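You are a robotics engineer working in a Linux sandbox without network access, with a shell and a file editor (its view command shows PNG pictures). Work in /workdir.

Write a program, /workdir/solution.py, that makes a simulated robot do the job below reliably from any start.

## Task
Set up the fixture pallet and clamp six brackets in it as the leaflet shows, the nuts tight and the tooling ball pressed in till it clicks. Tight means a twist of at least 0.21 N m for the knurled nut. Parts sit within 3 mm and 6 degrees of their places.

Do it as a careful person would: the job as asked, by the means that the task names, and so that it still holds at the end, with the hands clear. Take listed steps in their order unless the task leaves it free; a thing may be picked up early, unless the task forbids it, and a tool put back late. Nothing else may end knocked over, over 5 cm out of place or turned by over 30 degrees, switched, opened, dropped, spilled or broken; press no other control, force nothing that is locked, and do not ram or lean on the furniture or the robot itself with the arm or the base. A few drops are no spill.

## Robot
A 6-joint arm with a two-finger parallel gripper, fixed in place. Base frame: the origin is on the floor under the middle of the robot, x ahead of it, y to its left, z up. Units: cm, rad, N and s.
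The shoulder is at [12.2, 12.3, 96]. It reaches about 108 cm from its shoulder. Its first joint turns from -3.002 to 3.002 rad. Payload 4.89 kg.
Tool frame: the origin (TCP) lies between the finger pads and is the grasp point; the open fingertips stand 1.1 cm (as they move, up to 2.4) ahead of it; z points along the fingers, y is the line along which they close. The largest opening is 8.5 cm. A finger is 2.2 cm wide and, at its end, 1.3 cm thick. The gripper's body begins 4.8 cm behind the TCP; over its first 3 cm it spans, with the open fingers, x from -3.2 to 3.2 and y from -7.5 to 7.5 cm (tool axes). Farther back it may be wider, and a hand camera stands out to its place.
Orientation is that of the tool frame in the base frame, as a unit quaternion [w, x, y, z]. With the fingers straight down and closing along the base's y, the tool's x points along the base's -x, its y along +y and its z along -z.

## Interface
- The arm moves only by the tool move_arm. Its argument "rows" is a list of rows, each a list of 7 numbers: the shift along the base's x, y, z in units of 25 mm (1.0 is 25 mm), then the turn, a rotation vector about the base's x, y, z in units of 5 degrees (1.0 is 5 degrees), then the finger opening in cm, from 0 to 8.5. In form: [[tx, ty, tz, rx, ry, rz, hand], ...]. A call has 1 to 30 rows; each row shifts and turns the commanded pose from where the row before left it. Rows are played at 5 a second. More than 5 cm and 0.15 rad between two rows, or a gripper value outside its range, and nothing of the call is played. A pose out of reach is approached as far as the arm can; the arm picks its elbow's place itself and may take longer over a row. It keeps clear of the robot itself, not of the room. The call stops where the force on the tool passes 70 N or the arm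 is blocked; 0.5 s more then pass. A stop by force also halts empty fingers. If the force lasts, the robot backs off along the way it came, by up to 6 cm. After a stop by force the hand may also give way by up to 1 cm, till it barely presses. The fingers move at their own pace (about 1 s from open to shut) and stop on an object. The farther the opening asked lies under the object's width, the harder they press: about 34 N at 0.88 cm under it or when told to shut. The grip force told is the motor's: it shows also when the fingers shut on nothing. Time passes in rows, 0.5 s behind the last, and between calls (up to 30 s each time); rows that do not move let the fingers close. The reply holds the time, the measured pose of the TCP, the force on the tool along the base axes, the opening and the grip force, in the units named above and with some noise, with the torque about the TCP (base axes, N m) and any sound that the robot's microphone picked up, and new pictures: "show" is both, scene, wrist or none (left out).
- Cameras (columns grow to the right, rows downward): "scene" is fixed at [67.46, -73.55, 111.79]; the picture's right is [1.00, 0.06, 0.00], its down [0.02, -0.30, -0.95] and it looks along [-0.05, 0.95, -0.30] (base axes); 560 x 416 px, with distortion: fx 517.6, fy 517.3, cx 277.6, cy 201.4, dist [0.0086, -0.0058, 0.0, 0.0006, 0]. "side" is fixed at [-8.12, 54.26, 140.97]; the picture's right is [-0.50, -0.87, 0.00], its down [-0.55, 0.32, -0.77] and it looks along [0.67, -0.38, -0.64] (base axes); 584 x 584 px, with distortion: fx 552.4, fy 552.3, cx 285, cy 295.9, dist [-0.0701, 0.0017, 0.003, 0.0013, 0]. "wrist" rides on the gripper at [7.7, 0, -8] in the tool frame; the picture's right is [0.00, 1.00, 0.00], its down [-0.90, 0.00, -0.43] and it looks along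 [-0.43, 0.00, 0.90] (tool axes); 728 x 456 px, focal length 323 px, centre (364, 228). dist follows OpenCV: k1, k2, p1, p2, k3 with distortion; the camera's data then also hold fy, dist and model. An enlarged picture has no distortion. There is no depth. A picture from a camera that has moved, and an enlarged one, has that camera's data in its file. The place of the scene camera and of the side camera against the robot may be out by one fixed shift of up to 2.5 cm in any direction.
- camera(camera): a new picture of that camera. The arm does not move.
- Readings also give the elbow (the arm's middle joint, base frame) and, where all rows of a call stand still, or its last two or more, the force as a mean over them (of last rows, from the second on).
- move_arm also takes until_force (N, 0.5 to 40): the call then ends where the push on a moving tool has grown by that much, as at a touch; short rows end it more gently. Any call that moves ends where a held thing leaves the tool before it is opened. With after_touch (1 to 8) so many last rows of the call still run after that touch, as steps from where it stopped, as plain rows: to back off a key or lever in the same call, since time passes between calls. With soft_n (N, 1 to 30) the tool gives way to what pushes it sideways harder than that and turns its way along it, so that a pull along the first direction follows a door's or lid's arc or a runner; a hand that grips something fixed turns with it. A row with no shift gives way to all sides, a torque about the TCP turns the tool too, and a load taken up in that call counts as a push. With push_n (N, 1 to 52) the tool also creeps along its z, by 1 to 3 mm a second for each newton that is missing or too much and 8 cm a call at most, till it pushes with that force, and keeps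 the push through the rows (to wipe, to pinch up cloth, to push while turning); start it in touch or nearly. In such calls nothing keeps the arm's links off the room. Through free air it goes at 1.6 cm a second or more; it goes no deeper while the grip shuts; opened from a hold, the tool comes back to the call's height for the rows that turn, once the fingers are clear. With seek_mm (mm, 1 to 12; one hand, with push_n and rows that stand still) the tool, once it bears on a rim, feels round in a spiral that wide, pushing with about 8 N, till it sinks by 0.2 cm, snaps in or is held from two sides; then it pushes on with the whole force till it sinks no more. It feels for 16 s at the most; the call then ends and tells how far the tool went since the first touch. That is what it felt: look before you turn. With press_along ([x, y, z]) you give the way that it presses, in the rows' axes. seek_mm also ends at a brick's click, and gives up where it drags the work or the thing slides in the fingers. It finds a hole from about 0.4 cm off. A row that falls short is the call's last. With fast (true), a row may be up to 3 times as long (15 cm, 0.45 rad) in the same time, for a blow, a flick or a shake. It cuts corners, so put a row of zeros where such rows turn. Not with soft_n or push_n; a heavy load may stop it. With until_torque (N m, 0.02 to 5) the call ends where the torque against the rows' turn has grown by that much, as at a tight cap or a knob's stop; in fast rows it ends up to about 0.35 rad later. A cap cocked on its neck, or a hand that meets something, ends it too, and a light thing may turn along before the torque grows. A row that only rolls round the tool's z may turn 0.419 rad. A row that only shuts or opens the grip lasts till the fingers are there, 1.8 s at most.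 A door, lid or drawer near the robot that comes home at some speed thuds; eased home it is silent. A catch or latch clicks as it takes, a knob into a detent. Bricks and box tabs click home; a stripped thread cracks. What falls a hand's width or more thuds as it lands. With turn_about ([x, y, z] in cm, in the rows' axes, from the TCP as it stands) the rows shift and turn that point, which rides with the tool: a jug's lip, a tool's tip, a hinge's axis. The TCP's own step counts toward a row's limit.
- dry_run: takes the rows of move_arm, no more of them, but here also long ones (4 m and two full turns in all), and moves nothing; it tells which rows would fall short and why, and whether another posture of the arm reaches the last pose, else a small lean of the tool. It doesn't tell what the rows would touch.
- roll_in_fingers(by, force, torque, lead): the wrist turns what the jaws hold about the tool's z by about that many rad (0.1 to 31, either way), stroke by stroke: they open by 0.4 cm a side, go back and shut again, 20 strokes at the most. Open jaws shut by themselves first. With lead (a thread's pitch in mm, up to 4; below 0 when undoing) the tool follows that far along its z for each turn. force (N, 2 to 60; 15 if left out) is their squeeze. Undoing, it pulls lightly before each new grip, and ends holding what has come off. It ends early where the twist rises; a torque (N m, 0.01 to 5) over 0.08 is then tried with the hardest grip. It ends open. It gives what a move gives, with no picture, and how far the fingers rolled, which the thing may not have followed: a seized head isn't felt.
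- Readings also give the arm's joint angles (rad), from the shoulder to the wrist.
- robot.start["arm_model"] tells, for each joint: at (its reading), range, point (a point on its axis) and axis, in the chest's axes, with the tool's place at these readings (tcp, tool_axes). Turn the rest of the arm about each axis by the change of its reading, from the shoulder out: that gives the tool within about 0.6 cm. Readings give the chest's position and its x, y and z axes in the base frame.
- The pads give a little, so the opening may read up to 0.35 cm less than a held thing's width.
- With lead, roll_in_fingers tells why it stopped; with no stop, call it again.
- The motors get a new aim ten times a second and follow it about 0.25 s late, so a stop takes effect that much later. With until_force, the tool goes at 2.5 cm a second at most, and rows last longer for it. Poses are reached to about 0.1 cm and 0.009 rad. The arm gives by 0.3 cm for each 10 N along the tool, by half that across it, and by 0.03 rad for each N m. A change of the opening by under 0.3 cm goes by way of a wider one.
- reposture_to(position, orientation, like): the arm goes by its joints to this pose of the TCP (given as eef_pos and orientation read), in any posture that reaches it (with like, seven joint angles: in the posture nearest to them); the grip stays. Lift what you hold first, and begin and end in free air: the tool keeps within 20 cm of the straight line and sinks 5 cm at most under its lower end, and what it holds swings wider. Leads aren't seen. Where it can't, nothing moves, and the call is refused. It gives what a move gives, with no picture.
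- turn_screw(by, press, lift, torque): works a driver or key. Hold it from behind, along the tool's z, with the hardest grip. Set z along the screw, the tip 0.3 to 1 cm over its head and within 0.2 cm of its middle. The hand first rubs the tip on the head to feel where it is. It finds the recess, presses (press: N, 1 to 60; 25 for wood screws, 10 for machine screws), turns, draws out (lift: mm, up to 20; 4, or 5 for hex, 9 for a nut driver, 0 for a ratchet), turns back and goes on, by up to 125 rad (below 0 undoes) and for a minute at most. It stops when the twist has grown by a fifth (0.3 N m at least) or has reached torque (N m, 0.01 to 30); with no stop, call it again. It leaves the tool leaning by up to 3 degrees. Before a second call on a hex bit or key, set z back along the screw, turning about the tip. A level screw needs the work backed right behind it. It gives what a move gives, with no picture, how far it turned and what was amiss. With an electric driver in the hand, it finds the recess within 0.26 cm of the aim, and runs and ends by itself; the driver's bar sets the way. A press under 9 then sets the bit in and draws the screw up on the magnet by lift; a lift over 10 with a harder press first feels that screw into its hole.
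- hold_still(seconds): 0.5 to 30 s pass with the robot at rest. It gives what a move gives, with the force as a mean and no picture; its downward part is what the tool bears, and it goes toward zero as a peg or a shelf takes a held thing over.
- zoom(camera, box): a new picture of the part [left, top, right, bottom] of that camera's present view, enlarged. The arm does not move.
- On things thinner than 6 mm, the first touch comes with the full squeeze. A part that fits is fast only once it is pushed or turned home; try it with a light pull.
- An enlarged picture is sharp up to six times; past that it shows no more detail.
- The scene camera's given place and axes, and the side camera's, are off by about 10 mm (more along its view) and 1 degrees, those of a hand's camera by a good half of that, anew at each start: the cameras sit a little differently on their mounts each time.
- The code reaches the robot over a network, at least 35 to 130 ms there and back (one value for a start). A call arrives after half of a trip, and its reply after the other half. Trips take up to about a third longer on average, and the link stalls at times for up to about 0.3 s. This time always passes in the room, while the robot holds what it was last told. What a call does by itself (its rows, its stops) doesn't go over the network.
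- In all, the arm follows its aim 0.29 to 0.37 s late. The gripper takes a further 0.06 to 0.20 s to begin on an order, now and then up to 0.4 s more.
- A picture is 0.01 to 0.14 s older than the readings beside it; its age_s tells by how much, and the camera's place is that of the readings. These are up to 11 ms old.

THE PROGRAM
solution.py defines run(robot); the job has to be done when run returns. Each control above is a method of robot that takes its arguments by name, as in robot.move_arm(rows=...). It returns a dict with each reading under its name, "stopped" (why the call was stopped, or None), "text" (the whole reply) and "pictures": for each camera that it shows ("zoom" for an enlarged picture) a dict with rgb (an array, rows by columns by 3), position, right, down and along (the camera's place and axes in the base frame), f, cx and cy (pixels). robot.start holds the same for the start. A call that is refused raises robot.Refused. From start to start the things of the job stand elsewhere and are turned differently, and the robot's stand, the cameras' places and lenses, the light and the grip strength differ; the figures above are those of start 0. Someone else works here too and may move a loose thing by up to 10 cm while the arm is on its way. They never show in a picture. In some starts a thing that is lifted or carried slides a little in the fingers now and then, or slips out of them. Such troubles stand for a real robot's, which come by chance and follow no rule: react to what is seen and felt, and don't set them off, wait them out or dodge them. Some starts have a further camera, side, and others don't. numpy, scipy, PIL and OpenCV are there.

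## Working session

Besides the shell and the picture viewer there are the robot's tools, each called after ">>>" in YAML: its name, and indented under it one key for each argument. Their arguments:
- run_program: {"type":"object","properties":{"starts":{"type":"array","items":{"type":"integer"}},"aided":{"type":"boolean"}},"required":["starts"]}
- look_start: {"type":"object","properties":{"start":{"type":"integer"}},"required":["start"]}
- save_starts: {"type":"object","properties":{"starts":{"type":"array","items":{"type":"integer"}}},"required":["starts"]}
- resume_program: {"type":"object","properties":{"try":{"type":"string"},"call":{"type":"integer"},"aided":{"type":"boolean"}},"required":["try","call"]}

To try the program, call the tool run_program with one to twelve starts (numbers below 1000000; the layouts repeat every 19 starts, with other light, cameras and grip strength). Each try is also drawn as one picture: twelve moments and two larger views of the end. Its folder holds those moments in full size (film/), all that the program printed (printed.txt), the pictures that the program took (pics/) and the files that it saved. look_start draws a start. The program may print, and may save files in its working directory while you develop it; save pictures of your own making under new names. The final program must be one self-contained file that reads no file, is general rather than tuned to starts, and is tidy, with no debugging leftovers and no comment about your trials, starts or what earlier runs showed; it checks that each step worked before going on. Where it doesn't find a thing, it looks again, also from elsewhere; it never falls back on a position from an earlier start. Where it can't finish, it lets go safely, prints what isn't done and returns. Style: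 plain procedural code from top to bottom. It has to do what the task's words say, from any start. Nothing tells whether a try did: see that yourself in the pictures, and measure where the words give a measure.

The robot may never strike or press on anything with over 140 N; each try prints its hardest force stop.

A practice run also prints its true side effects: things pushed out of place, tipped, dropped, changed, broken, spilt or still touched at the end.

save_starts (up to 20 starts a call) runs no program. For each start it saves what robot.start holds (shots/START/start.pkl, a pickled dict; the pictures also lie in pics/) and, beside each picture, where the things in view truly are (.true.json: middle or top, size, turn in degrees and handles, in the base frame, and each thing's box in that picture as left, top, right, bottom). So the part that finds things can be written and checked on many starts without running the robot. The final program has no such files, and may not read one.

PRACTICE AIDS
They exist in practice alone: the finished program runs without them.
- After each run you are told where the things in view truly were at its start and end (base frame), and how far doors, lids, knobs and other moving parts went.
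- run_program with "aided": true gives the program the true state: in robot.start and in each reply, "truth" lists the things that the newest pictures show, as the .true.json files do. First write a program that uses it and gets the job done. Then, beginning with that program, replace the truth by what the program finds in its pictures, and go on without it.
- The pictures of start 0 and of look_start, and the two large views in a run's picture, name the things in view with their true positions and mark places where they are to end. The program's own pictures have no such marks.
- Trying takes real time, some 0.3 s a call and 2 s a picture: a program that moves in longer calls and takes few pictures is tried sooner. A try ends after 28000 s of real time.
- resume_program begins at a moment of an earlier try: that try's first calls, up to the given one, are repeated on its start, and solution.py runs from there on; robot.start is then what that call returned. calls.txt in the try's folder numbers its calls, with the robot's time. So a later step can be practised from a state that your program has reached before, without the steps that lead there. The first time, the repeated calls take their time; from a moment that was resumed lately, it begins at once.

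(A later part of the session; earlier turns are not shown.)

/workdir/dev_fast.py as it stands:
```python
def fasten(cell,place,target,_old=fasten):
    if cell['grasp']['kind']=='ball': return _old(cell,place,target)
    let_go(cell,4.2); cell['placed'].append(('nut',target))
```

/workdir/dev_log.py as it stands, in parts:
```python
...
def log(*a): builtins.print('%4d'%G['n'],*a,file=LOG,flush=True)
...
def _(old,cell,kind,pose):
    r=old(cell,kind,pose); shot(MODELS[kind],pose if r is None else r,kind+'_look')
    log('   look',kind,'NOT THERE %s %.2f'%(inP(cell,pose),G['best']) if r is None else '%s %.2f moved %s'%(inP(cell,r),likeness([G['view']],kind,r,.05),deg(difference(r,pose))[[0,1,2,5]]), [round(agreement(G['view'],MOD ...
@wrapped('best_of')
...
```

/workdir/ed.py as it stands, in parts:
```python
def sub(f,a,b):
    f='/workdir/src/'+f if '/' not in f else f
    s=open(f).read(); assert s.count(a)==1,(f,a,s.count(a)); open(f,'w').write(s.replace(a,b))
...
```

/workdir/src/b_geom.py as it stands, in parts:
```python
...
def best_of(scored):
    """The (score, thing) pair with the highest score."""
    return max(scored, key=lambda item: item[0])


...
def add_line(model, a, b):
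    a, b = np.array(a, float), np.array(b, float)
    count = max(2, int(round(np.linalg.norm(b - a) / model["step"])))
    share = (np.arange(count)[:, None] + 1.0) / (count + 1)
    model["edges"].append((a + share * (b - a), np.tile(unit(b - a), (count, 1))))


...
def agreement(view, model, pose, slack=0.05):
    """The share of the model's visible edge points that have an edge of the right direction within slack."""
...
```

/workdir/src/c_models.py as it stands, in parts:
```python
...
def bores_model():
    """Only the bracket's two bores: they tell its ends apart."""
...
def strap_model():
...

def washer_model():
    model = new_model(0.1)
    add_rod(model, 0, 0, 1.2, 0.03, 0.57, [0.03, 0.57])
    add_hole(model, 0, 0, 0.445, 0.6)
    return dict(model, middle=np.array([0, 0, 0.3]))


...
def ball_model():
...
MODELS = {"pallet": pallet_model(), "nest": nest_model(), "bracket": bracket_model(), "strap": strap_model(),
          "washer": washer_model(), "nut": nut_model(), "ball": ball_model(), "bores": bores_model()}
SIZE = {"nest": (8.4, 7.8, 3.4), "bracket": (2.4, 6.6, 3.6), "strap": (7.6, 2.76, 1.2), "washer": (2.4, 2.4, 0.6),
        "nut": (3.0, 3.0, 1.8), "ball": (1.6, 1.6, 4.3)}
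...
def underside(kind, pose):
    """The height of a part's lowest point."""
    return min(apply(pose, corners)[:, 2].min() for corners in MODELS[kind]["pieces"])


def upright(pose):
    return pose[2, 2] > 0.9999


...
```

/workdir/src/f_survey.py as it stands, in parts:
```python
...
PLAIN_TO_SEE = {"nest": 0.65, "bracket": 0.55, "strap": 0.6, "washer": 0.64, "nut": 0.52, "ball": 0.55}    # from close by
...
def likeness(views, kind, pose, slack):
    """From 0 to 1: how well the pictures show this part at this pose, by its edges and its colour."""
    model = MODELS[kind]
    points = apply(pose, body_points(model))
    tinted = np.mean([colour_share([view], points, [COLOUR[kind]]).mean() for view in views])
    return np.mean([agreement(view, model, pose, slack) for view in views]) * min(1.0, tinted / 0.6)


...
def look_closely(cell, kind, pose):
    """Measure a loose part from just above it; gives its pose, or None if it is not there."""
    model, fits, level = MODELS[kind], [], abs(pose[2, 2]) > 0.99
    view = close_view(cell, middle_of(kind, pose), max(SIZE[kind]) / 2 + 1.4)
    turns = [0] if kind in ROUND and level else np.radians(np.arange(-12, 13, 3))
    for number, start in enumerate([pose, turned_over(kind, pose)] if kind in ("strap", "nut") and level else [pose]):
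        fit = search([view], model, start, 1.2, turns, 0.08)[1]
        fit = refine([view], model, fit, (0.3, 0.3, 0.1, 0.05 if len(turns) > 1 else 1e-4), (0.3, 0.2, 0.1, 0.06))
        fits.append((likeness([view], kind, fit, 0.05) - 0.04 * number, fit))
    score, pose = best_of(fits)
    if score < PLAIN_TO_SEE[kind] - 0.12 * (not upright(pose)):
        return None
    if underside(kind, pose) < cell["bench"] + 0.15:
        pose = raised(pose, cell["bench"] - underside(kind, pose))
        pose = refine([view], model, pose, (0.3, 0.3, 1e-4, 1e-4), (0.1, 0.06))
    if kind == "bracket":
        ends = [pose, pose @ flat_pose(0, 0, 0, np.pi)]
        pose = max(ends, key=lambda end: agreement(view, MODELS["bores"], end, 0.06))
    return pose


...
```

```bash
cd /workdir && cat dev.py ed.py; ls; ls runs 2>/dev/null | tail -30
```

```text
import json,cv2,numpy as np,glob,os
for _f in sorted(glob.glob('/workdir/src/*.py')): exec(compile(open(_f).read(),_f,'exec'))
np.set_printoptions(precision=3,suppress=True,linewidth=170)
def rawview(f):
    f=f[:-4] if f.endswith('.png') else f
    c=json.load(open(f+'.json')); P=np.eye(4)
    P[:3,:3]=Rotation.from_matrix(np.array([c['right'],c['down'],c['along']]).T).as_matrix(); P[:3,3]=c['position']
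    return dict(rgb=np.ascontiguousarray(cv2.imread(f+'.png')[...,::-1]),pose=P,f=c['f'],centre=np.array([c['cx'],c['cy']])-.5,screens=[],name=f,gains=None)
def draw(view,model,pose,im=None,col=(255,0,255),scale=1):
    if im is None: im=cv2.resize(np.ascontiguousarray(view['rgb'][...,::-1]),None,fx=scale,fy=scale,interpolation=cv2.INTER_CUBIC)
    pts,pix,n=seen_edges(view,model,pose)
    for p in pix: cv2.circle(im,tuple((((p+.5)*scale-.5)*16).astype(int)),14,col,-1,cv2.LINE_AA,4)
    return im
def edge_report(model,scene,reach=0.15):
    """per fixed edge: shift that would fit best"""
    for k,(P,T) in enumerate(model['edges']):
        circle=np.linalg.norm(T.mean(0))<0.1; c=P.mean(0)
        def sc(v): return scene
        A=[];b=[];w=[]
        m=dict(model,edges=[(P,T)],rods=[],balls=[])
        for view,pose in scene:
            pts,pix,n=seen_edges(view,m,pose)
            if not len(pts): continue
            off,cl=match_edges(view,pix,n,max(2,reach*pixels_per_cm(view,pose)))
            ds=[np.tile(e,(len(pts),1)) for e in np.eye(3)]+([unit(pts-c)] if circle else [])
            A.append(np.stack([np.sum((project(view,apply(pose,pts+1e-3*d))-pix)*n,1)/1e-3 for d in ds],1)); b.append(off); w.append(cl)
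        if not A: continue
        A=np.vstack(A);b=np.concatenate(b);w=np.concatenate(w); x=np.zeros(A.shape[1])
        for s in (6,3,2,1,1,.7):
            ww=w/(1+((A@x-b)/s)**2)**2; x=np.linalg.solve(A.T@(A*ww[:,None])+np.eye(len(x))*5,A.T@(ww*b))
        print(k,'circle' if circle else 'line',c,('r %.3f'%np.linalg.norm(P[0]-c)) if circle else T[0],'->',c+x[:3],('r %.3f'%(np.linalg.norm(P[0]-c)+x[3])) if circle else '','n %d inl %.2f'%(len(b),ww.mean()))
def bundle(build,dims,scene_of,spread,reaches,dimspread=None,verbose=True,x0=None):
    """like fit_edges, with the model's dimensions free. dims: dict"""
    names=list(dims); d0=np.array([dims[k] for k in names],float); nd=len(names)
    sp=np.r_[[ (dimspread or {}).get(k,0.3) for k in names],spread]; x=np.zeros(len(sp))
    if x0 is not None: x[nd:]=x0
    B=lambda x: build(**dict(zip(names,d0+x[:nd])))
    def allp(m,view,pose):
        eye=apply(inverse(pose),view['pose'][:3,3]); e=outline(m,eye); return np.vstack([a[0] for a in e])
    for reach in reaches:
        m=B(x); M=[]
        for view,pose in scene_of(x[nd:]):
            pts,pix,n=seen_edges(view,m,pose); A=allp(m,view,pose)
            from scipy.spatial import cKDTree
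            idx=cKDTree(A).query(pts)[1]
            rp=max(2,reach*pixels_per_cm(view,pose)); off,cl=match_edges(view,pix,n,rp)
            M.append((idx,pix+off[:,None]*n,n,cl,np.full(len(pts),rp),pts,len(A)))
        def res(x,m=None):
            return np.concatenate([np.sum((project(view,apply(pose,k[5] if m is None else allp(m,view,pose)[k[0]]))-k[1])*k[2],1) for (view,pose),k in zip(scene_of(x[nd:]),M)])
        r=res(x); J=[]
        for j,e in enumerate(np.eye(len(x))):
            J.append((res(x+1e-6*e,B(x+1e-6*e) if j<nd else None)-r)/1e-6)
        J=np.stack(J,1); cl=np.concatenate([k[3] for k in M]); sc=.3*np.concatenate([k[4] for k in M]); ch=np.zeros(len(x))
        for wd in (2.5,1.5,1,1):
            w=cl/(1+((r+J@ch)/(wd*sc))**2)**2/(3*sc)**2
            H=J.T@(J*w[:,None])+np.diag(sp**-2.); ch=-np.linalg.solve(H,J.T@(w*r)+x/sp**2)
        x=x+ch
    sd=np.sqrt(np.diag(np.linalg.inv(H)))
    if verbose: print({k:'%.3f+-%.3f'%(v,s) for k,v,s in zip(names,d0+x[:nd],sd)},'median miss px %.2f'%np.median(np.abs(r[cl>.5])))
    return B(x),x[nd:]
import pickle,mont
def survey_data(i):
    d=glob.glob(f'/workdir/runs/00[678]_start{i}/survey.pkl')[0]; s=pickle.load(open(d,'rb'))
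    T=json.load(open(f'/workdir/shots/{i}/pics/000_scene.true.json'))['things']
    g=balance(s['views'][2]['rgb'])
    for v in s['views']: v['gains']=g; add_screens(v,[apply(v['tool'],c) for c in hand_pieces(8.5)])
    return s['cell'],s['views'],T
def bgr(v): return np.ascontiguousarray(v['rgb'][...,::-1])
def fat(v):
    v=dict(v); v['rgb']=cv2.imdecode(v['png'],1); add_screens(v,[apply(v['tool'],c) for c in hand_pieces(v['gap'])]); return v
def dshot(f):
    v,p=pickle.load(open(f,'rb')); return fat(v),p
def deg(d): return np.r_[d[:3],np.degrees(d[3:])]
def load_survey(f):
    s=pickle.load(open(f,'rb')); return s['cell'],[fat(v) for v in s['views']]
def topview(cell,views,z=0.0,k=3):
    x,y=np.meshgrid(np.arange(GRID_CORNER[0],60,GRID/k)-GRID*(k-1)/2/k,np.arange(GRID_CORNER[1],54,GRID/k)-GRID*(k-1)/2/k)
    P=apply(cell['pallet'],np.stack([x,y,np.full(x.shape,PALLET[4]+z)],-1)); best=np.full(x.shape,9e9); im=np.zeros(x.shape+(3,),np.uint8)
    for v in views:
        d=np.hypot(*np.moveaxis(P-v['pose'][:3,3],-1,0)[:2]); ok=mask_at(v,v['clear'],P)&(d<best)
        c=cv2.remap(bgr(v),project(v,P).astype(np.float32),None,cv2.INTER_LINEAR); im[ok]=c[ok]; best[ok]=d[ok]
    return im
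def heat(h,k=3,shape=None):
    c=cv2.applyColorMap((np.sqrt(np.clip(h/16,0,1))*255).astype(np.uint8),cv2.COLORMAP_JET); c[h==0]=0
    return cv2.resize(c,None,fx=k,fy=k,interpolation=cv2.INTER_NEAREST)
def new_cell(f):
    cell,views=load_survey(f)
    if 'chest' in cell:
        cell['arm']=dict(cell['arm'],shoulder=cell['arm']['axis']+cell['chest']); cell.update(loose=[],refuted=[],grasp=None,surveys=0)
    cell['area']=bench_area(cell,views); cell['found']=find_parts(cell,views); cell['loose']=[new_part(k,p) for s,k,p in cell['found'] if s>.55]
    cell["others"], cell["blue"] = other_heights(cell, views), blue_heights(cell, views)
    return cell,views
def inP(cell,pose): q=inverse(cell['pallet'])@pose; return np.r_[q[:3,3],np.degrees(yaw_of(q))].round(1)
def sub(f,a,b):
    f='/workdir/src/'+f if '/' not in f else f
    s=open(f).read(); assert s.count(a)==1,(f,a,s.count(a)); open(f,'w').write(s.replace(a,b))
def between(f,a,b,new):
    f='/workdir/src/'+f if '/' not in f else f
    s=open(f).read(); i=s.index(a); j=s.index(b,i) if b else len(s); open(f,'w').write(s[:i]+new+s[j:])
__pycache__
ana.py
both.sh
build.sh
dev.py
dev_drop.py
dev_fast.py
dev_log.py
dev_m1.py
dev_m2.py
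dev_m3.py
dev_survey.py
ed.py
ev.sh
lg.sh
lib_explore.py
m.png
mont.py
o1.txt
o2.txt
pics
prof
runs
shots
solution.py
src
src_v1
start0
t1.py
t10.py
t11.py
t12.py
t13.py
t14.py
t15.py
t16.py
t17.py
t2.py
t3.py
t4.py
t5.py
t6.py
t7.py
t8.py
t9.py
tmp
008_start13
008_start14
008_start15
008_start16
008_start17
008_start18
009_start0
010_start0
011_start0
012_start0
013_start15
014_start0
015_start0
015_start4
015_start5
016_start0
016_start4
016_start5
017_start20
017_start21
017_start22
017_start25
017_start26
017_start27
017_start28
017_start29
017_start30
017_start32
017_start33
017_start34
```

```bash
cd /workdir && python3 - <<'E'
from ed import *
sub('c_models.py','''def washer_model():''','''def chamfers_model():
    """Only the upper edges of the strap's chamfers: they tell its top from its underside."""
    model = dict(strap_model(), step=0.08, edges=[])
    for x in (-2.6, 2.6):
        add_line(model, (x, -1.2, 1.2), (x, 1.2, 1.2))
    return model


def washer_model():''')
sub('c_models.py','''"ball": ball_model(), "bores": bores_model()}''','''"ball": ball_model(),
          "bores": bores_model(), "chamfers": chamfers_model()}''')
sub('f_survey.py','''        fits.append((likeness([view], kind, fit, 0.05) - 0.04 * number, fit))
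    score, pose = best_of(fits)
    if score < PLAIN_TO_SEE[kind] - 0.12 * (not upright(pose)):
''','''        chamfers = agreement(view, MODELS["chamfers"], fit, 0.06) if kind == "strap" else 0.0
        fits.append((likeness([view], kind, fit, 0.05) + 0.4 * chamfers - 0.04 * number, fit))
    pose = best_of(fits)[1]
    if likeness([view], kind, pose, 0.05) < PLAIN_TO_SEE[kind] - 0.12 * (not upright(pose)):
''')
E
cat > ev.sh <<'E'
#!/bin/bash
# events of a run: ev.sh 017
for d in runs/$1_start*; do echo "#### $d $(tail -1 $d/log.txt)"; awk '/== /{part=$3} /SLID|GONE|NOT THERE|!!|FAILED|None|False|gap change|Error|set_down|NOTE|HUNT|SURVEY/{ if($0 !~ /heard: snap/) {gsub(/  +/," "); print substr($0,1,'${2:-130}') " <" part ">"}}' $d/log.txt; done
E
sed -i "s/'NOT THERE %s %.2f'%(inP(cell,pose),G\['best'\])/'NOT THERE %s %.2f'%(inP(cell,pose),G['best'])/" dev_log.py
./build.sh dev_log.py dev_fast.py
```

```text
built
```

>>> run_program:
  starts: [21,22,26,27,29,30,20,25,28,32,33,34]

```text
start 21: the program ran to its end; ended at 865 s after 571 calls; force stops 0; side effects: none; picture: runs/018_start21/film.png
truly, at the start (base frame, cm): twin nest middle [64.7, 57.3, 75.7], turned -47.0 degrees; pallet bracket middle [38.3, 42.0, 75.8], turned -122.0 degrees; pallet bracket middle [46.0, 35.5, 75.8], turned -165.0 degrees; strap clamp middle [58.9, 21.0, 74.6], turned -53.0 degrees; thick washer middle [79.5, 24.4, 76.0], turned -45.0 degrees; twin nest middle [72.7, 47.7, 75.7], turned -44.0 degrees; pallet bracket middle [38.4, 57.6, 76.2], turned -54.0 degrees; pallet bracket middle [23.1, 59.7, 75.8], turned 153.0 degrees; strap clamp middle [86.7, 8.3, 74.6], turned 59.0 degrees; thick washer middle [83.1, 20.9, 76.0], turned -45.0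 degrees; twin nest middle [99.2, 28.2, 75.7], turned -32.0 degrees; pallet bracket middle [59.7, 66.3, 75.8], turned -132.0 degrees; pallet bracket middle [36.8, 72.2, 75.8], turned -173.0 degrees; strap clamp middle [71.9, 16.1, 74.6], turned -159.0 degrees; thick washer middle [86.6, 17.3, 76.0], turned -45.0 degrees; knurled nut middle [83.2, 49.3, 74.9], turned 174.0 degrees
truly, at the end (base frame, cm): twin nest middle [58.2, 34.8, 77.9], turned -45.0 degrees; pallet bracket middle [53.2, 40.0, 78.8], turned -45.0 degrees; pallet bracket middle [63.4, 29.8, 78.8], turned -45.0 degrees; strap clamp middle [65.0, 28.1, 80.6], turned 135.0 degrees; thick washer middle [58.1, 34.8, 81.5], turned 10.0 degrees; twin nest middle [51.4, 41.7, 77.9], turned -45.0 degrees; pallet bracket middle [56.5, 36.6, 78.8], turned -45.0 degrees; pallet bracket middle [59.9, 33.1, 78.8], turned -45.0 degrees; strap clamp middle [58.3, 34.9, 80.6], turned -45.0 degrees; thick washer middle [64.9, 28.0, 81.5], turned 8.0 degrees; twin nest middle [65.0, 28.1, 77.9], turned -45.0 degrees; pallet bracket middle [49.8, 43.4, 78.8], turned -44.0 degrees; pallet bracket middle [66.7, 26.3, 78.8], turned -45.0 degrees; strap clamp middle [51.3, 41.7, 80.6], turned 135.0 degrees; thick washer middle [51.4, 41.6, 81.5], turned 13.0 degrees; knurled nut middle [65.0, 28.1, 83.4], turned -174.0 degrees
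All parts are fitted, tight and checked.

start 22: the program ran to its end; ended at 1274 s after 583 calls; force stops 0; side effects: none; picture: runs/018_start22/film.png
truly, at the start (base frame, cm): twin nest middle [62.2, 47.7, 75.7], turned 138.0 degrees; pallet bracket middle [39.7, 55.7, 76.2], turned 127.0 degrees; pallet bracket middle [34.5, 64.2, 75.8], turned -98.0 degrees; strap clamp middle [70.6, 10.0, 74.6], turned 41.0 degrees; thick washer middle [79.5, 17.3, 76.0], turned -45.0 degrees; twin nest middle [73.2, 42.4, 75.7], turned -60.0 degrees; pallet bracket middle [63.3, 56.7, 75.8], turned 45.0 degrees; pallet bracket middle [55.1, 63.5, 75.8], turned -170.0 degrees; strap clamp middle [75.7, 5.6, 74.6], turned 37.0 degrees; thick washer middle [83.1, 13.8, 76.0], turned -45.0 degrees; twin nest middle [107.0, 32.0, 75.7], turned -94.0 degrees; pallet bracket middle [36.7, 46.5, 76.2], turned 31.0 degrees; pallet bracket middle [41.6, 31.6, 75.8], turned 34.0 degrees; strap clamp middle [79.5, 31.4, 74.6], turned 5.0 degrees; thick washer middle [86.6, 10.3, 76.0], turned -45.0 degrees; knurled nut middle [83.9, 23.3, 74.9], turned -26.0 degrees
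truly, at the end (base frame, cm): twin nest middle [51.4, 34.6, 77.9], turned 135.0 degrees; pallet bracket middle [53.1, 32.9, 78.8], turned -45.0 degrees; pallet bracket middle [59.9, 26.2, 78.8], turned -45.0 degrees; strap clamp middle [70.6, 10.0, 74.6], turned 41.0 degrees; thick washer middle [79.5, 17.3, 76.0], turned -45.0 degrees; twin nest middle [58.2, 27.8, 77.9], turned -45.0 degrees; pallet bracket middle [60.4, 63.1, 75.0], turned -145.0 degrees; pallet bracket middle [49.7, 36.4, 78.8], turned -45.0 degrees; strap clamp middle [75.7, 5.6, 74.6], turned 37.0 degrees; thick washer middle [83.1, 13.8, 76.0], turned -45.0 degrees; twin nest middle [64.9, 21.0, 77.9], turned -45.0 degrees; pallet bracket middle [56.5, 29.5, 78.8], turned -45.0 degrees; pallet bracket middle [63.2, 22.7, 78.8], turned -45.0 degrees; strap clamp middle [79.5, 31.4, 74.6], turned 5.0 degrees; thick washer middle [86.6, 10.3, 76.0], turned -45.0 degrees; knurled nut middle [83.9, 23.3, 74.9], turned -26.0 degrees
Not done: 3 x nut, 3 x strap, 1 x bracket, 3 x washer, 1 x ball not fitted.

start 26: the program ran to its end; ended at 1102 s after 652 calls; force stops 0; side effects: none; picture: runs/018_start26/film.png
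truly, at the start (base frame, cm): twin nest middle [53.0, 46.2, 75.7], turned -37.0 degrees; pallet bracket middle [28.0, 65.0, 75.8], turned 97.0 degrees; pallet bracket middle [32.8, 46.7, 76.2], turned 61.0 degrees; strap clamp middle [65.0, 11.9, 74.6], turned 33.0 degrees; thick washer middle [72.5, 17.3, 76.0], turned -45.0 degrees; twin nest middle [65.4, 39.4, 75.7], turned 154.0 degrees; pallet bracket middle [18.1, 53.4, 75.8], turned 121.0 degrees; pallet bracket middle [38.8, 69.1, 75.8], turned -142.0 degrees; strap clamp middle [69.5, 7.4, 74.6], turned 45.0 degrees; thick washer middle [76.0, 13.8, 76.0], turned -45.0 degrees; twin nest middle [78.2, 30.1, 75.7], turned 7.0 degrees; pallet bracket middle [46.0, 62.8, 75.8], turned -57.0 degrees; pallet bracket middle [52.0, 58.8, 75.8], turned -150.0 degrees; strap clamp middle [72.4, -0.3, 74.6], turned 151.0 degrees; thick washer middle [79.6, 10.2, 76.0], turned -43.0 degrees; knurled nut middle [92.7, 24.5, 74.9], turned 23.0 degrees
truly, at the end (base frame, cm): twin nest middle [44.3, 34.6, 77.9], turned -45.0 degrees; pallet bracket middle [52.8, 26.0, 78.8], turned -45.0 degrees; pallet bracket middle [42.6, 36.3, 78.8], turned -45.0 degrees; strap clamp middle [57.8, 21.0, 80.6], turned -45.0 degrees; thick washer middle [51.1, 27.8, 81.5], turned 9.0 degrees; twin nest middle [57.9, 21.0, 77.9], turned 135.0 degrees; pallet bracket middle [49.4, 29.4, 78.8], turned -45.0 degrees; pallet bracket middle [46.1, 32.9, 78.8], turned -45.0 degrees; strap clamp middle [51.0, 27.8, 80.6], turned -45.0 degrees; thick washer middle [57.9, 21.0, 81.5], turned 13.0 degrees; twin nest middle [51.1, 27.8, 77.9], turned -45.0 degrees; pallet bracket middle [56.3, 22.7, 78.8], turned -45.0 degrees; pallet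 bracket middle [59.6, 19.4, 78.8], turned -45.0 degrees; strap clamp middle [44.3, 34.7, 80.6], turned 135.0 degrees; thick washer middle [44.3, 34.5, 81.5], turned 10.0 degrees; knurled nut middle [44.3, 34.6, 83.4], turned 66.0 degrees
All parts are fitted, tight and checked.

start 27: the program ran to its end; ended at 1134 s after 667 calls; force stops 0; side effects: none; picture: runs/018_start27/film.png
truly, at the start (base frame, cm): twin nest middle [50.4, 55.6, 75.7], turned -133.0 degrees; pallet bracket middle [21.6, 62.2, 75.8], turned -107.0 degrees; pallet bracket middle [41.3, 63.7, 75.8], turned -27.0 degrees; strap clamp middle [77.3, 15.0, 74.6], turned 139.0 degrees; thick washer middle [68.9, 13.8, 76.0], turned -45.0 degrees; twin nest middle [64.1, 33.9, 75.7], turned 42.0 degrees; pallet bracket middle [39.2, 19.4, 75.8], turned -132.0 degrees; pallet bracket middle [26.3, 34.7, 75.8], turned 15.0 degrees; strap clamp middle [81.5, 1.9, 74.6], turned 99.0 degrees; thick washer middle [72.5, 10.3, 76.0], turned -45.0 degrees; twin nest middle [66.6, 21.8, 75.7], turned 130.0 degrees; pallet bracket middle [36.6, 55.7, 76.2], turned 29.0 degrees; pallet bracket middle [24.2, 46.1, 76.2], turned 136.0 degrees; strap clamp middle [68.2, -3.8, 74.6], turned -132.0 degrees; thick washer middle [76.0, 6.7, 76.0], turned -45.0 degrees; knurled nut middle [63.0, 2.0, 74.9], turned 175.0 degrees
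truly, at the end (base frame, cm): twin nest middle [54.4, 17.5, 77.9], turned 135.0 degrees; pallet bracket middle [56.1, 15.8, 78.8], turned -45.0 degrees; pallet bracket middle [49.3, 22.6, 78.8], turned -45.0 degrees; strap clamp middle [47.5, 24.3, 80.6], turned 135.0 degrees; thick washer middle [40.8, 31.0, 81.5], turned 9.0 degrees; twin nest middle [40.8, 31.1, 77.9], turned 135.0 degrees; pallet bracket middle [42.6, 29.4, 78.8], turned -45.0 degrees; pallet bracket middle [52.6, 19.2, 78.8], turned -45.0 degrees; strap clamp middle [54.4, 17.5, 80.6], turned 135.0 degrees; thick washer middle [54.4, 17.4, 81.5], turned 8.0 degrees; twin nest middle [47.6, 24.3, 77.9], turned 135.0 degrees; pallet bracket middle [39.1, 32.8, 78.8], turned -45.0 degrees; pallet bracket middle [45.9, 26.0, 78.8], turned -45.0 degrees; strap clamp middle [40.7, 31.1, 80.6], turned 135.0 degrees; thick washer middle [47.5, 24.3, 81.5], turned 8.0 degrees; knurled nut middle [40.8, 31.0, 83.4], turned -126.0 degrees
All parts are fitted, tight and checked.

start 29: the program ran to its end; ended at 787 s after 533 calls; force stops 0; side effects: none; picture: runs/018_start29/film.png
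truly, at the start (base frame, cm): twin nest middle [61.8, 40.7, 75.7], turned -41.0 degrees; pallet bracket middle [39.1, 47.3, 76.2], turned 69.0 degrees; pallet bracket middle [24.5, 47.0, 75.8], turned 148.0 degrees; strap clamp middle [47.8, 19.2, 74.6], turned 111.0 degrees; thick washer middle [79.5, 10.3, 76.0], turned -45.0 degrees; twin nest middle [67.9, 31.3, 75.7], turned 30.0 degrees; pallet bracket middle [27.9, 39.8, 75.8], turned -142.0 degrees; pallet bracket middle [57.7, 54.7, 75.8], turned 119.0 degrees; strap clamp middle [71.1, -4.3, 74.6], turned -46.0 degrees; thick washer middle [83.1, 6.7, 76.0], turned -45.0 degrees; twin nest middle [77.1, 24.1, 75.7], turned 20.0 degrees; pallet bracket middle [37.3, 29.0, 75.8], turned 33.0 degrees; pallet bracket middle [46.9, 48.0, 76.2], turned 41.0 degrees; strap clamp middle [88.0, -5.4, 74.6], turned -66.0 degrees; thick washer middle [86.6, 3.2, 76.0], turned -45.0 degrees; knurled nut middle [77.0, -0.7, 74.9], turned 24.0 degrees
truly, at the end (base frame, cm): twin nest middle [51.4, 27.5, 77.9], turned -45.0 degrees; pallet bracket middle [56.5, 22.5, 78.8], turned -45.0 degrees; pallet bracket middle [63.4, 15.6, 78.8], turned -45.0 degrees; strap clamp middle [64.9, 14.0, 80.6], turned 135.0 degrees; thick washer middle [58.2, 20.7, 81.5], turned 9.0 degrees; twin nest middle [58.2, 20.8, 77.9], turned -45.0 degrees; pallet bracket middle [66.7, 12.2, 78.8], turned -45.0 degrees; pallet bracket middle [59.9, 19.1, 78.8], turned -45.0 degrees; strap clamp middle [51.5, 27.5, 80.6], turned -45.0 degrees; thick washer middle [51.4, 27.5, 81.5], turned 8.0 degrees; twin nest middle [65.0, 13.9, 77.9], turned -45.0 degrees; pallet bracket middle [53.2, 25.8, 78.8], turned -45.0 degrees; pallet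 bracket middle [49.7, 29.2, 78.8], turned -45.0 degrees; strap clamp middle [58.3, 20.7, 80.6], turned -46.0 degrees; thick washer middle [65.0, 13.9, 81.5], turned 9.0 degrees; knurled nut middle [51.4, 27.5, 83.4], turned 85.0 degrees
All parts are fitted, tight and checked.

start 30: the program ran to its end; ended at 1005 s after 658 calls; force stops 0; side effects: none; picture: runs/018_start30/film.png
truly, at the start (base frame, cm): twin nest middle [58.8, 44.9, 75.7], turned -27.0 degrees; pallet bracket middle [21.3, 39.0, 75.8], turned 13.0 degrees; pallet bracket middle [34.9, 52.8, 76.2], turned -43.0 degrees; strap clamp middle [68.3, 25.9, 74.6], turned 45.0 degrees; thick washer middle [72.5, 10.3, 76.0], turned -45.0 degrees; twin nest middle [64.3, 34.3, 75.7], turned -45.0 degrees; pallet bracket middle [47.9, 60.2, 75.8], turned -163.0 degrees; pallet bracket middle [36.2, 66.0, 75.8], turned 72.0 degrees; strap clamp middle [70.6, -1.0, 74.6], turned 35.0 degrees; thick washer middle [76.0, 6.7, 76.0], turned -45.0 degrees; twin nest middle [81.0, 26.2, 75.7], turned -167.0 degrees; pallet bracket middle [26.7, 58.6, 75.8], turned 44.0 degrees; pallet bracket middle [37.3, 48.9, 76.2], turned -50.0 degrees; strap clamp middle [56.5, 3.1, 74.6], turned -39.0 degrees; thick washer middle [79.5, 3.2, 76.0], turned -45.0 degrees; knurled nut middle [94.3, 16.6, 74.9], turned -46.0 degrees
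truly, at the end (base frame, cm): twin nest middle [51.2, 20.7, 77.9], turned -45.0 degrees; pallet bracket middle [52.9, 19.0, 78.8], turned -45.0 degrees; pallet bracket middle [49.5, 22.4, 78.8], turned -45.0 degrees; strap clamp middle [44.3, 27.5, 80.6], turned -45.0 degrees; thick washer middle [44.3, 27.5, 81.5], turned 9.0 degrees; twin nest middle [44.3, 27.5, 77.9], turned -45.0 degrees; pallet bracket middle [42.6, 29.2, 78.8], turned -45.0 degrees; pallet bracket middle [59.7, 12.3, 78.8], turned -45.0 degrees; strap clamp middle [57.9, 14.0, 80.6], turned -45.0 degrees; thick washer middle [51.1, 20.7, 81.5], turned 8.0 degrees; twin nest middle [57.9, 14.0, 77.9], turned 135.0 degrees; pallet bracket middle [56.2, 15.7, 78.8], turned -45.0 degrees; pallet bracket middle [46.1, 25.8, 78.8], turned -45.0 degrees; strap clamp middle [51.1, 20.8, 80.6], turned -45.0 degrees; thick washer middle [57.9, 13.9, 81.5], turned 12.0 degrees; knurled nut middle [51.1, 20.7, 83.4], turned 1.0 degrees
All parts are fitted, tight and checked.

start 20: the program ran to its end; ended at 1276 s after 690 calls; force stops 0; side effects: none; picture: runs/018_start20/film.png
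truly, at the start (base frame, cm): twin nest middle [63.1, 40.8, 75.7], turned 61.0 degrees; pallet bracket middle [31.8, 53.8, 75.8], turned -147.0 degrees; pallet bracket middle [44.3, 65.5, 75.8], turned -109.0 degrees; strap clamp middle [73.4, 6.1, 74.6], turned -4.0 degrees; thick washer middle [79.5, 10.3, 76.0], turned -45.0 degrees; twin nest middle [70.7, 29.7, 75.7], turned -31.0 degrees; pallet bracket middle [38.2, 40.9, 76.2], turned 127.0 degrees; pallet bracket middle [59.3, 52.8, 75.8], turned -83.0 degrees; strap clamp middle [75.9, 21.0, 74.6], turned 78.0 degrees; thick washer middle [83.1, 6.7, 76.0], turned -45.0 degrees; twin nest middle [85.9, 25.1, 75.7], turned 142.0 degrees; pallet bracket middle [24.4, 46.5, 75.8], turned -106.0 degrees; pallet bracket middle [46.0, 46.6, 76.2], turned -120.0 degrees; strap clamp middle [81.9, -6.9, 74.6], turned 166.0 degrees; thick washer middle [86.6, 3.2, 76.0], turned -45.0 degrees; knurled nut middle [94.9, 5.3, 74.9], turned 29.0 degrees
truly, at the end (base frame, cm): twin nest middle [51.4, 27.5, 77.9], turned -45.0 degrees; pallet bracket middle [63.3, 15.7, 78.8], turned -45.0 degrees; pallet bracket middle [66.7, 12.2, 78.8], turned -45.0 degrees; strap clamp middle [51.3, 27.5, 80.6], turned -45.0 degrees; thick washer middle [51.4, 27.5, 81.5], turned 12.0 degrees; twin nest middle [65.0, 13.9, 77.9], turned -45.0 degrees; pallet bracket middle [59.9, 19.0, 78.8], turned -45.0 degrees; pallet bracket middle [56.5, 22.4, 78.8], turned -45.0 degrees; strap clamp middle [58.2, 20.7, 80.6], turned -45.0 degrees; thick washer middle [58.2, 20.7, 81.5], turned 10.0 degrees; twin nest middle [58.2, 20.7, 77.9], turned 135.0 degrees; pallet bracket middle [49.7, 29.2, 78.8], turned -45.0 degrees;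 pallet bracket middle [53.1, 25.8, 78.8], turned -45.0 degrees; strap clamp middle [65.0, 14.1, 80.6], turned 135.0 degrees; thick washer middle [86.6, 3.2, 76.0], turned -45.0 degrees; knurled nut middle [94.9, 5.3, 74.9], turned 29.0 degrees
Not done: 3 x nut, 1 x washer, 1 x ball not fitted.

start 25: the program ran to its end; ended at 819 s after 500 calls; force stops 0; side effects: none; picture: runs/018_start25/film.png
truly, at the start (base frame, cm): twin nest middle [51.4, 53.2, 75.7], turned -115.0 degrees; pallet bracket middle [23.6, 50.7, 75.8], turned 23.0 degrees; pallet bracket middle [35.1, 64.6, 76.2], turned 124.0 degrees; strap clamp middle [64.8, 16.1, 74.6], turned -171.0 degrees; thick washer middle [72.5, 24.4, 76.0], turned -45.0 degrees; twin nest middle [66.2, 47.4, 75.7], turned 52.0 degrees; pallet bracket middle [27.6, 57.4, 76.2], turned -88.0 degrees; pallet bracket middle [52.9, 66.1, 75.8], turned 91.0 degrees; strap clamp middle [80.0, 26.7, 74.6], turned -88.0 degrees; thick washer middle [76.0, 20.9, 76.0], turned -45.0 degrees; twin nest middle [76.8, 39.2, 75.7], turned 135.0 degrees; pallet bracket middle [35.4, 52.3, 76.2], turned -42.0 degrees; pallet bracket middle [41.4, 59.3, 76.2], turned -133.0 degrees; strap clamp middle [74.2, 9.7, 74.6], turned -136.0 degrees; thick washer middle [79.5, 17.3, 76.0], turned -45.0 degrees; knurled nut middle [87.3, 23.1, 74.9], turned 31.0 degrees
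truly, at the end (base frame, cm): twin nest middle [57.9, 28.1, 77.9], turned 135.0 degrees; pallet bracket middle [46.1, 40.0, 78.8], turned -45.0 degrees; pallet bracket middle [49.4, 36.6, 78.8], turned -45.0 degrees; strap clamp middle [44.3, 41.7, 80.6], turned 135.0 degrees; thick washer middle [51.1, 34.8, 81.5], turned 9.0 degrees; twin nest middle [44.3, 41.7, 77.9], turned 135.0 degrees; pallet bracket middle [52.8, 33.1, 78.8], turned -45.0 degrees; pallet bracket middle [59.7, 26.4, 78.8], turned -45.0 degrees; strap clamp middle [58.0, 28.1, 80.6], turned 135.0 degrees; thick washer middle [57.8, 28.0, 81.5], turned 4.0 degrees; twin nest middle [51.1, 34.9, 77.9], turned 135.0 degrees; pallet bracket middle [56.2, 29.8, 78.8], turned -45.0 degrees; pallet bracket middle [42.7, 43.3, 78.8], turned -45.0 degrees; strap clamp middle [51.1, 34.9, 80.6], turned 135.0 degrees; thick washer middle [44.3, 41.6, 81.5], turned 8.0 degrees; knurled nut middle [51.1, 34.9, 83.4], turned 31.0 degrees
All parts are fitted, tight and checked.

start 28: the program ran to its end; ended at 926 s after 564 calls; force stops 0; side effects: none; picture: runs/018_start28/film.png
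truly, at the start (base frame, cm): twin nest middle [59.0, 61.6, 75.7], turned 117.0 degrees; pallet bracket middle [37.5, 51.4, 76.2], turned 149.0 degrees; pallet bracket middle [28.4, 57.5, 75.8], turned 35.0 degrees; strap clamp middle [71.3, 10.0, 74.6], turned 45.0 degrees; thick washer middle [79.5, 17.3, 76.0], turned -45.0 degrees; twin nest middle [65.5, 43.8, 75.7], turned -146.0 degrees; pallet bracket middle [53.0, 70.7, 75.8], turned 150.0 degrees; pallet bracket middle [69.7, 53.2, 75.8], turned 51.0 degrees; strap clamp middle [75.9, 6.6, 74.6], turned 43.0 degrees; thick washer middle [83.0, 13.8, 76.0], turned -46.0 degrees; twin nest middle [75.3, 32.1, 75.7], turned -111.0 degrees; pallet bracket middle [45.3, 28.9, 75.8], turned -114.0 degrees; pallet bracket middle [46.9, 52.5, 76.2], turned -132.0 degrees; strap clamp middle [89.8, 32.2, 74.6], turned -102.0 degrees; thick washer middle [86.6, 10.3, 76.0], turned -45.0 degrees; knurled nut middle [97.0, 29.4, 74.9], turned -156.0 degrees
truly, at the end (base frame, cm): twin nest middle [51.4, 34.5, 77.9], turned 135.0 degrees; pallet bracket middle [53.2, 32.9, 78.8], turned -45.0 degrees; pallet bracket middle [66.6, 19.3, 78.8], turned -45.0 degrees; strap clamp middle [65.0, 21.1, 80.6], turned -45.0 degrees; thick washer middle [58.2, 27.7, 81.5], turned -2.0 degrees; twin nest middle [65.0, 21.0, 77.9], turned 135.0 degrees; pallet bracket middle [56.5, 29.5, 78.8], turned -45.0 degrees; pallet bracket middle [63.3, 22.6, 78.8], turned -45.0 degrees; strap clamp middle [58.2, 27.7, 80.6], turned -45.0 degrees; thick washer middle [51.4, 34.6, 81.5], turned 13.0 degrees; twin nest middle [58.2, 27.8, 77.9], turned -45.0 degrees; pallet bracket middle [59.9, 26.1, 78.8], turned -45.0 degrees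; pallet bracket middle [49.7, 36.3, 78.8], turned -45.0 degrees; strap clamp middle [51.3, 34.5, 80.6], turned 135.0 degrees; thick washer middle [64.9, 21.0, 81.5], turned 11.0 degrees; knurled nut middle [65.0, 21.0, 83.4], turned -118.0 degrees
All parts are fitted, tight and checked.

start 32: the program ran to its end; ended at 852 s after 549 calls; force stops 0; side effects: none; picture: runs/018_start32/film.png
truly, at the start (base frame, cm): twin nest middle [70.1, 42.4, 75.7], turned 124.0 degrees; pallet bracket middle [36.5, 31.2, 75.8], turned 24.0 degrees; pallet bracket middle [48.1, 45.8, 76.2], turned 116.0 degrees; strap clamp middle [96.3, 7.3, 74.6], turned 97.0 degrees; thick washer middle [83.1, 6.7, 76.0], turned -45.0 degrees; twin nest middle [62.7, 34.0, 75.7], turned -138.0 degrees; pallet bracket middle [44.0, 36.3, 76.2], turned -123.0 degrees; pallet bracket middle [38.3, 55.4, 75.8], turned 158.0 degrees; strap clamp middle [80.7, -5.0, 74.6], turned 31.0 degrees; thick washer middle [86.6, 3.2, 76.0], turned -45.0 degrees; twin nest middle [84.0, 24.2, 75.7], turned -108.0 degrees; pallet bracket middle [70.4, 24.1, 75.8], turned -168.0 degrees; pallet bracket middle [53.4, 56.1, 75.8], turned 21.0 degrees; strap clamp middle [85.1, -9.6, 74.6], turned 43.0 degrees; thick washer middle [90.2, -0.2, 76.0], turned -36.0 degrees; knurled nut middle [75.9, 34.8, 74.9], turned 31.0 degrees
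truly, at the end (base frame, cm): twin nest middle [68.6, 10.4, 77.9], turned 135.0 degrees; pallet bracket middle [63.5, 15.5, 78.8], turned -45.0 degrees; pallet bracket middle [60.1, 18.9, 78.8], turned -45.0 degrees; strap clamp middle [55.1, 24.0, 80.6], turned 135.0 degrees; thick washer middle [54.9, 24.0, 81.5], turned 8.0 degrees; twin nest middle [54.9, 24.0, 77.9], turned 135.0 degrees; pallet bracket middle [56.6, 22.3, 78.8], turned -45.0 degrees; pallet bracket middle [70.3, 8.7, 78.8], turned -45.0 degrees; strap clamp middle [61.8, 17.2, 80.6], turned -45.0 degrees; thick washer middle [61.7, 17.1, 81.5], turned 6.0 degrees; twin nest middle [61.8, 17.2, 77.9], turned -45.0 degrees; pallet bracket middle [66.9, 12.1, 78.8], turned -45.0 degrees; pallet bracket middle [53.2, 25.6, 78.8], turned -45.0 degrees; strap clamp middle [68.5, 10.4, 80.6], turned -45.0 degrees; thick washer middle [68.5, 10.4, 81.5], turned 23.0 degrees; knurled nut middle [61.7, 17.2, 83.4], turned 79.0 degrees
All parts are fitted, tight and checked.

start 33: the program ran to its end; ended at 1242 s after 695 calls; force stops 0; side effects: none; picture: runs/018_start33/film.png
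truly, at the start (base frame, cm): twin nest middle [50.4, 35.3, 75.7], turned -37.0 degrees; pallet bracket middle [30.8, 24.3, 75.8], turned 176.0 degrees; pallet bracket middle [23.3, 55.1, 75.8], turned -54.0 degrees; strap clamp middle [61.2, 1.8, 74.6], turned -58.0 degrees; thick washer middle [68.9, 6.7, 76.0], turned -45.0 degrees; twin nest middle [64.9, 30.3, 75.7], turned 29.0 degrees; pallet bracket middle [14.3, 43.9, 75.8], turned -3.0 degrees; pallet bracket middle [55.3, 45.1, 75.8], turned 98.0 degrees; strap clamp middle [67.2, -6.8, 74.6], turned 28.0 degrees; thick washer middle [72.5, 3.3, 76.0], turned -44.0 degrees; twin nest middle [74.3, 18.1, 75.7], turned 153.0 degrees; pallet bracket middle [23.2, 31.5, 75.8], turned -132.0 degrees; pallet bracket middle [44.9, 51.0, 75.8], turned -126.0 degrees; strap clamp middle [81.4, 4.4, 74.6], turned 146.0 degrees; thick washer middle [77.5, -1.7, 75.1], turned -50.0 degrees; knurled nut middle [53.2, 1.1, 74.9], turned -39.0 degrees
truly, at the end (base frame, cm): twin nest middle [40.8, 23.9, 77.9], turned -45.0 degrees; pallet bracket middle [49.3, 15.4, 78.8], turned -45.0 degrees; pallet bracket middle [52.7, 12.1, 78.8], turned -45.0 degrees; strap clamp middle [47.6, 17.1, 80.6], turned -45.0 degrees; thick washer middle [47.6, 17.2, 81.5], turned 7.0 degrees; twin nest middle [54.4, 10.4, 77.9], turned -45.0 degrees; pallet bracket middle [56.1, 8.7, 78.8], turned -45.0 degrees; pallet bracket middle [45.8, 18.9, 78.8], turned -45.0 degrees; strap clamp middle [54.3, 10.5, 80.6], turned -45.0 degrees; thick washer middle [40.8, 23.9, 81.5], turned 5.0 degrees; twin nest middle [47.6, 17.2, 77.9], turned 135.0 degrees; pallet bracket middle [39.1, 25.6, 78.8], turned -45.0 degrees; pallet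 bracket middle [42.5, 22.2, 78.8], turned -45.0 degrees; strap clamp middle [40.7, 24.0, 80.6], turned 135.0 degrees; thick washer middle [54.3, 10.4, 81.5], turned 9.0 degrees; knurled nut middle [54.4, 10.4, 83.4], turned -37.0 degrees
All parts are fitted, tight and checked.

start 34: the program ran to its end; ended at 980 s after 630 calls; force stops 0; side effects: none; picture: runs/018_start34/film.png
truly, at the start (base frame, cm): twin nest middle [64.9, 51.8, 75.7], turned 62.0 degrees; pallet bracket middle [40.6, 55.5, 76.2], turned 17.0 degrees; pallet bracket middle [35.3, 63.3, 75.8], turned -19.0 degrees; strap clamp middle [83.0, 4.5, 74.6], turned 10.0 degrees; thick washer middle [83.1, 20.9, 76.0], turned -45.0 degrees; twin nest middle [77.1, 48.0, 75.7], turned -43.0 degrees; pallet bracket middle [52.0, 78.9, 75.8], turned -79.0 degrees; pallet bracket middle [58.8, 66.5, 75.8], turned -87.0 degrees; strap clamp middle [73.5, 12.2, 74.6], turned 115.0 degrees; thick washer middle [86.6, 17.3, 76.0], turned -45.0 degrees; twin nest middle [85.9, 33.8, 75.7], turned -49.0 degrees; pallet bracket middle [47.6, 62.3, 76.2], turned 4.0 degrees; pallet bracket middle [38.3, 41.7, 75.8], turned -126.0 degrees; strap clamp middle [91.1, 22.9, 74.6], turned 148.0 degrees; thick washer middle [90.2, 13.8, 76.0], turned -45.0 degrees; knurled nut middle [107.6, 30.1, 74.9], turned -40.0 degrees
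truly, at the end (base frame, cm): twin nest middle [68.5, 24.6, 77.9], turned -45.0 degrees; pallet bracket middle [56.7, 36.4, 78.8], turned -45.0 degrees; pallet bracket middle [70.2, 22.9, 78.8], turned -45.0 degrees; strap clamp middle [68.5, 24.5, 80.6], turned -45.0 degrees; thick washer middle [68.5, 24.6, 81.5], turned 3.0 degrees; twin nest middle [55.0, 38.1, 77.9], turned -45.0 degrees; pallet bracket middle [63.5, 29.7, 78.8], turned -45.0 degrees; pallet bracket middle [66.8, 26.3, 78.8], turned -45.0 degrees; strap clamp middle [54.9, 38.1, 80.6], turned 135.0 degrees; thick washer middle [61.7, 31.3, 81.5], turned 7.0 degrees; twin nest middle [61.7, 31.3, 77.9], turned -45.0 degrees; pallet bracket middle [60.0, 33.0, 78.8], turned -45.0 degrees; pallet bracket middle [53.3, 39.9, 78.8], turned -45.0 degrees; strap clamp middle [61.7, 31.4, 80.6], turned 135.0 degrees; thick washer middle [54.9, 38.1, 81.5], turned 10.0 degrees; knurled nut middle [68.5, 24.5, 83.4], turned 121.0 degrees
All parts are fitted, tight and checked.
```

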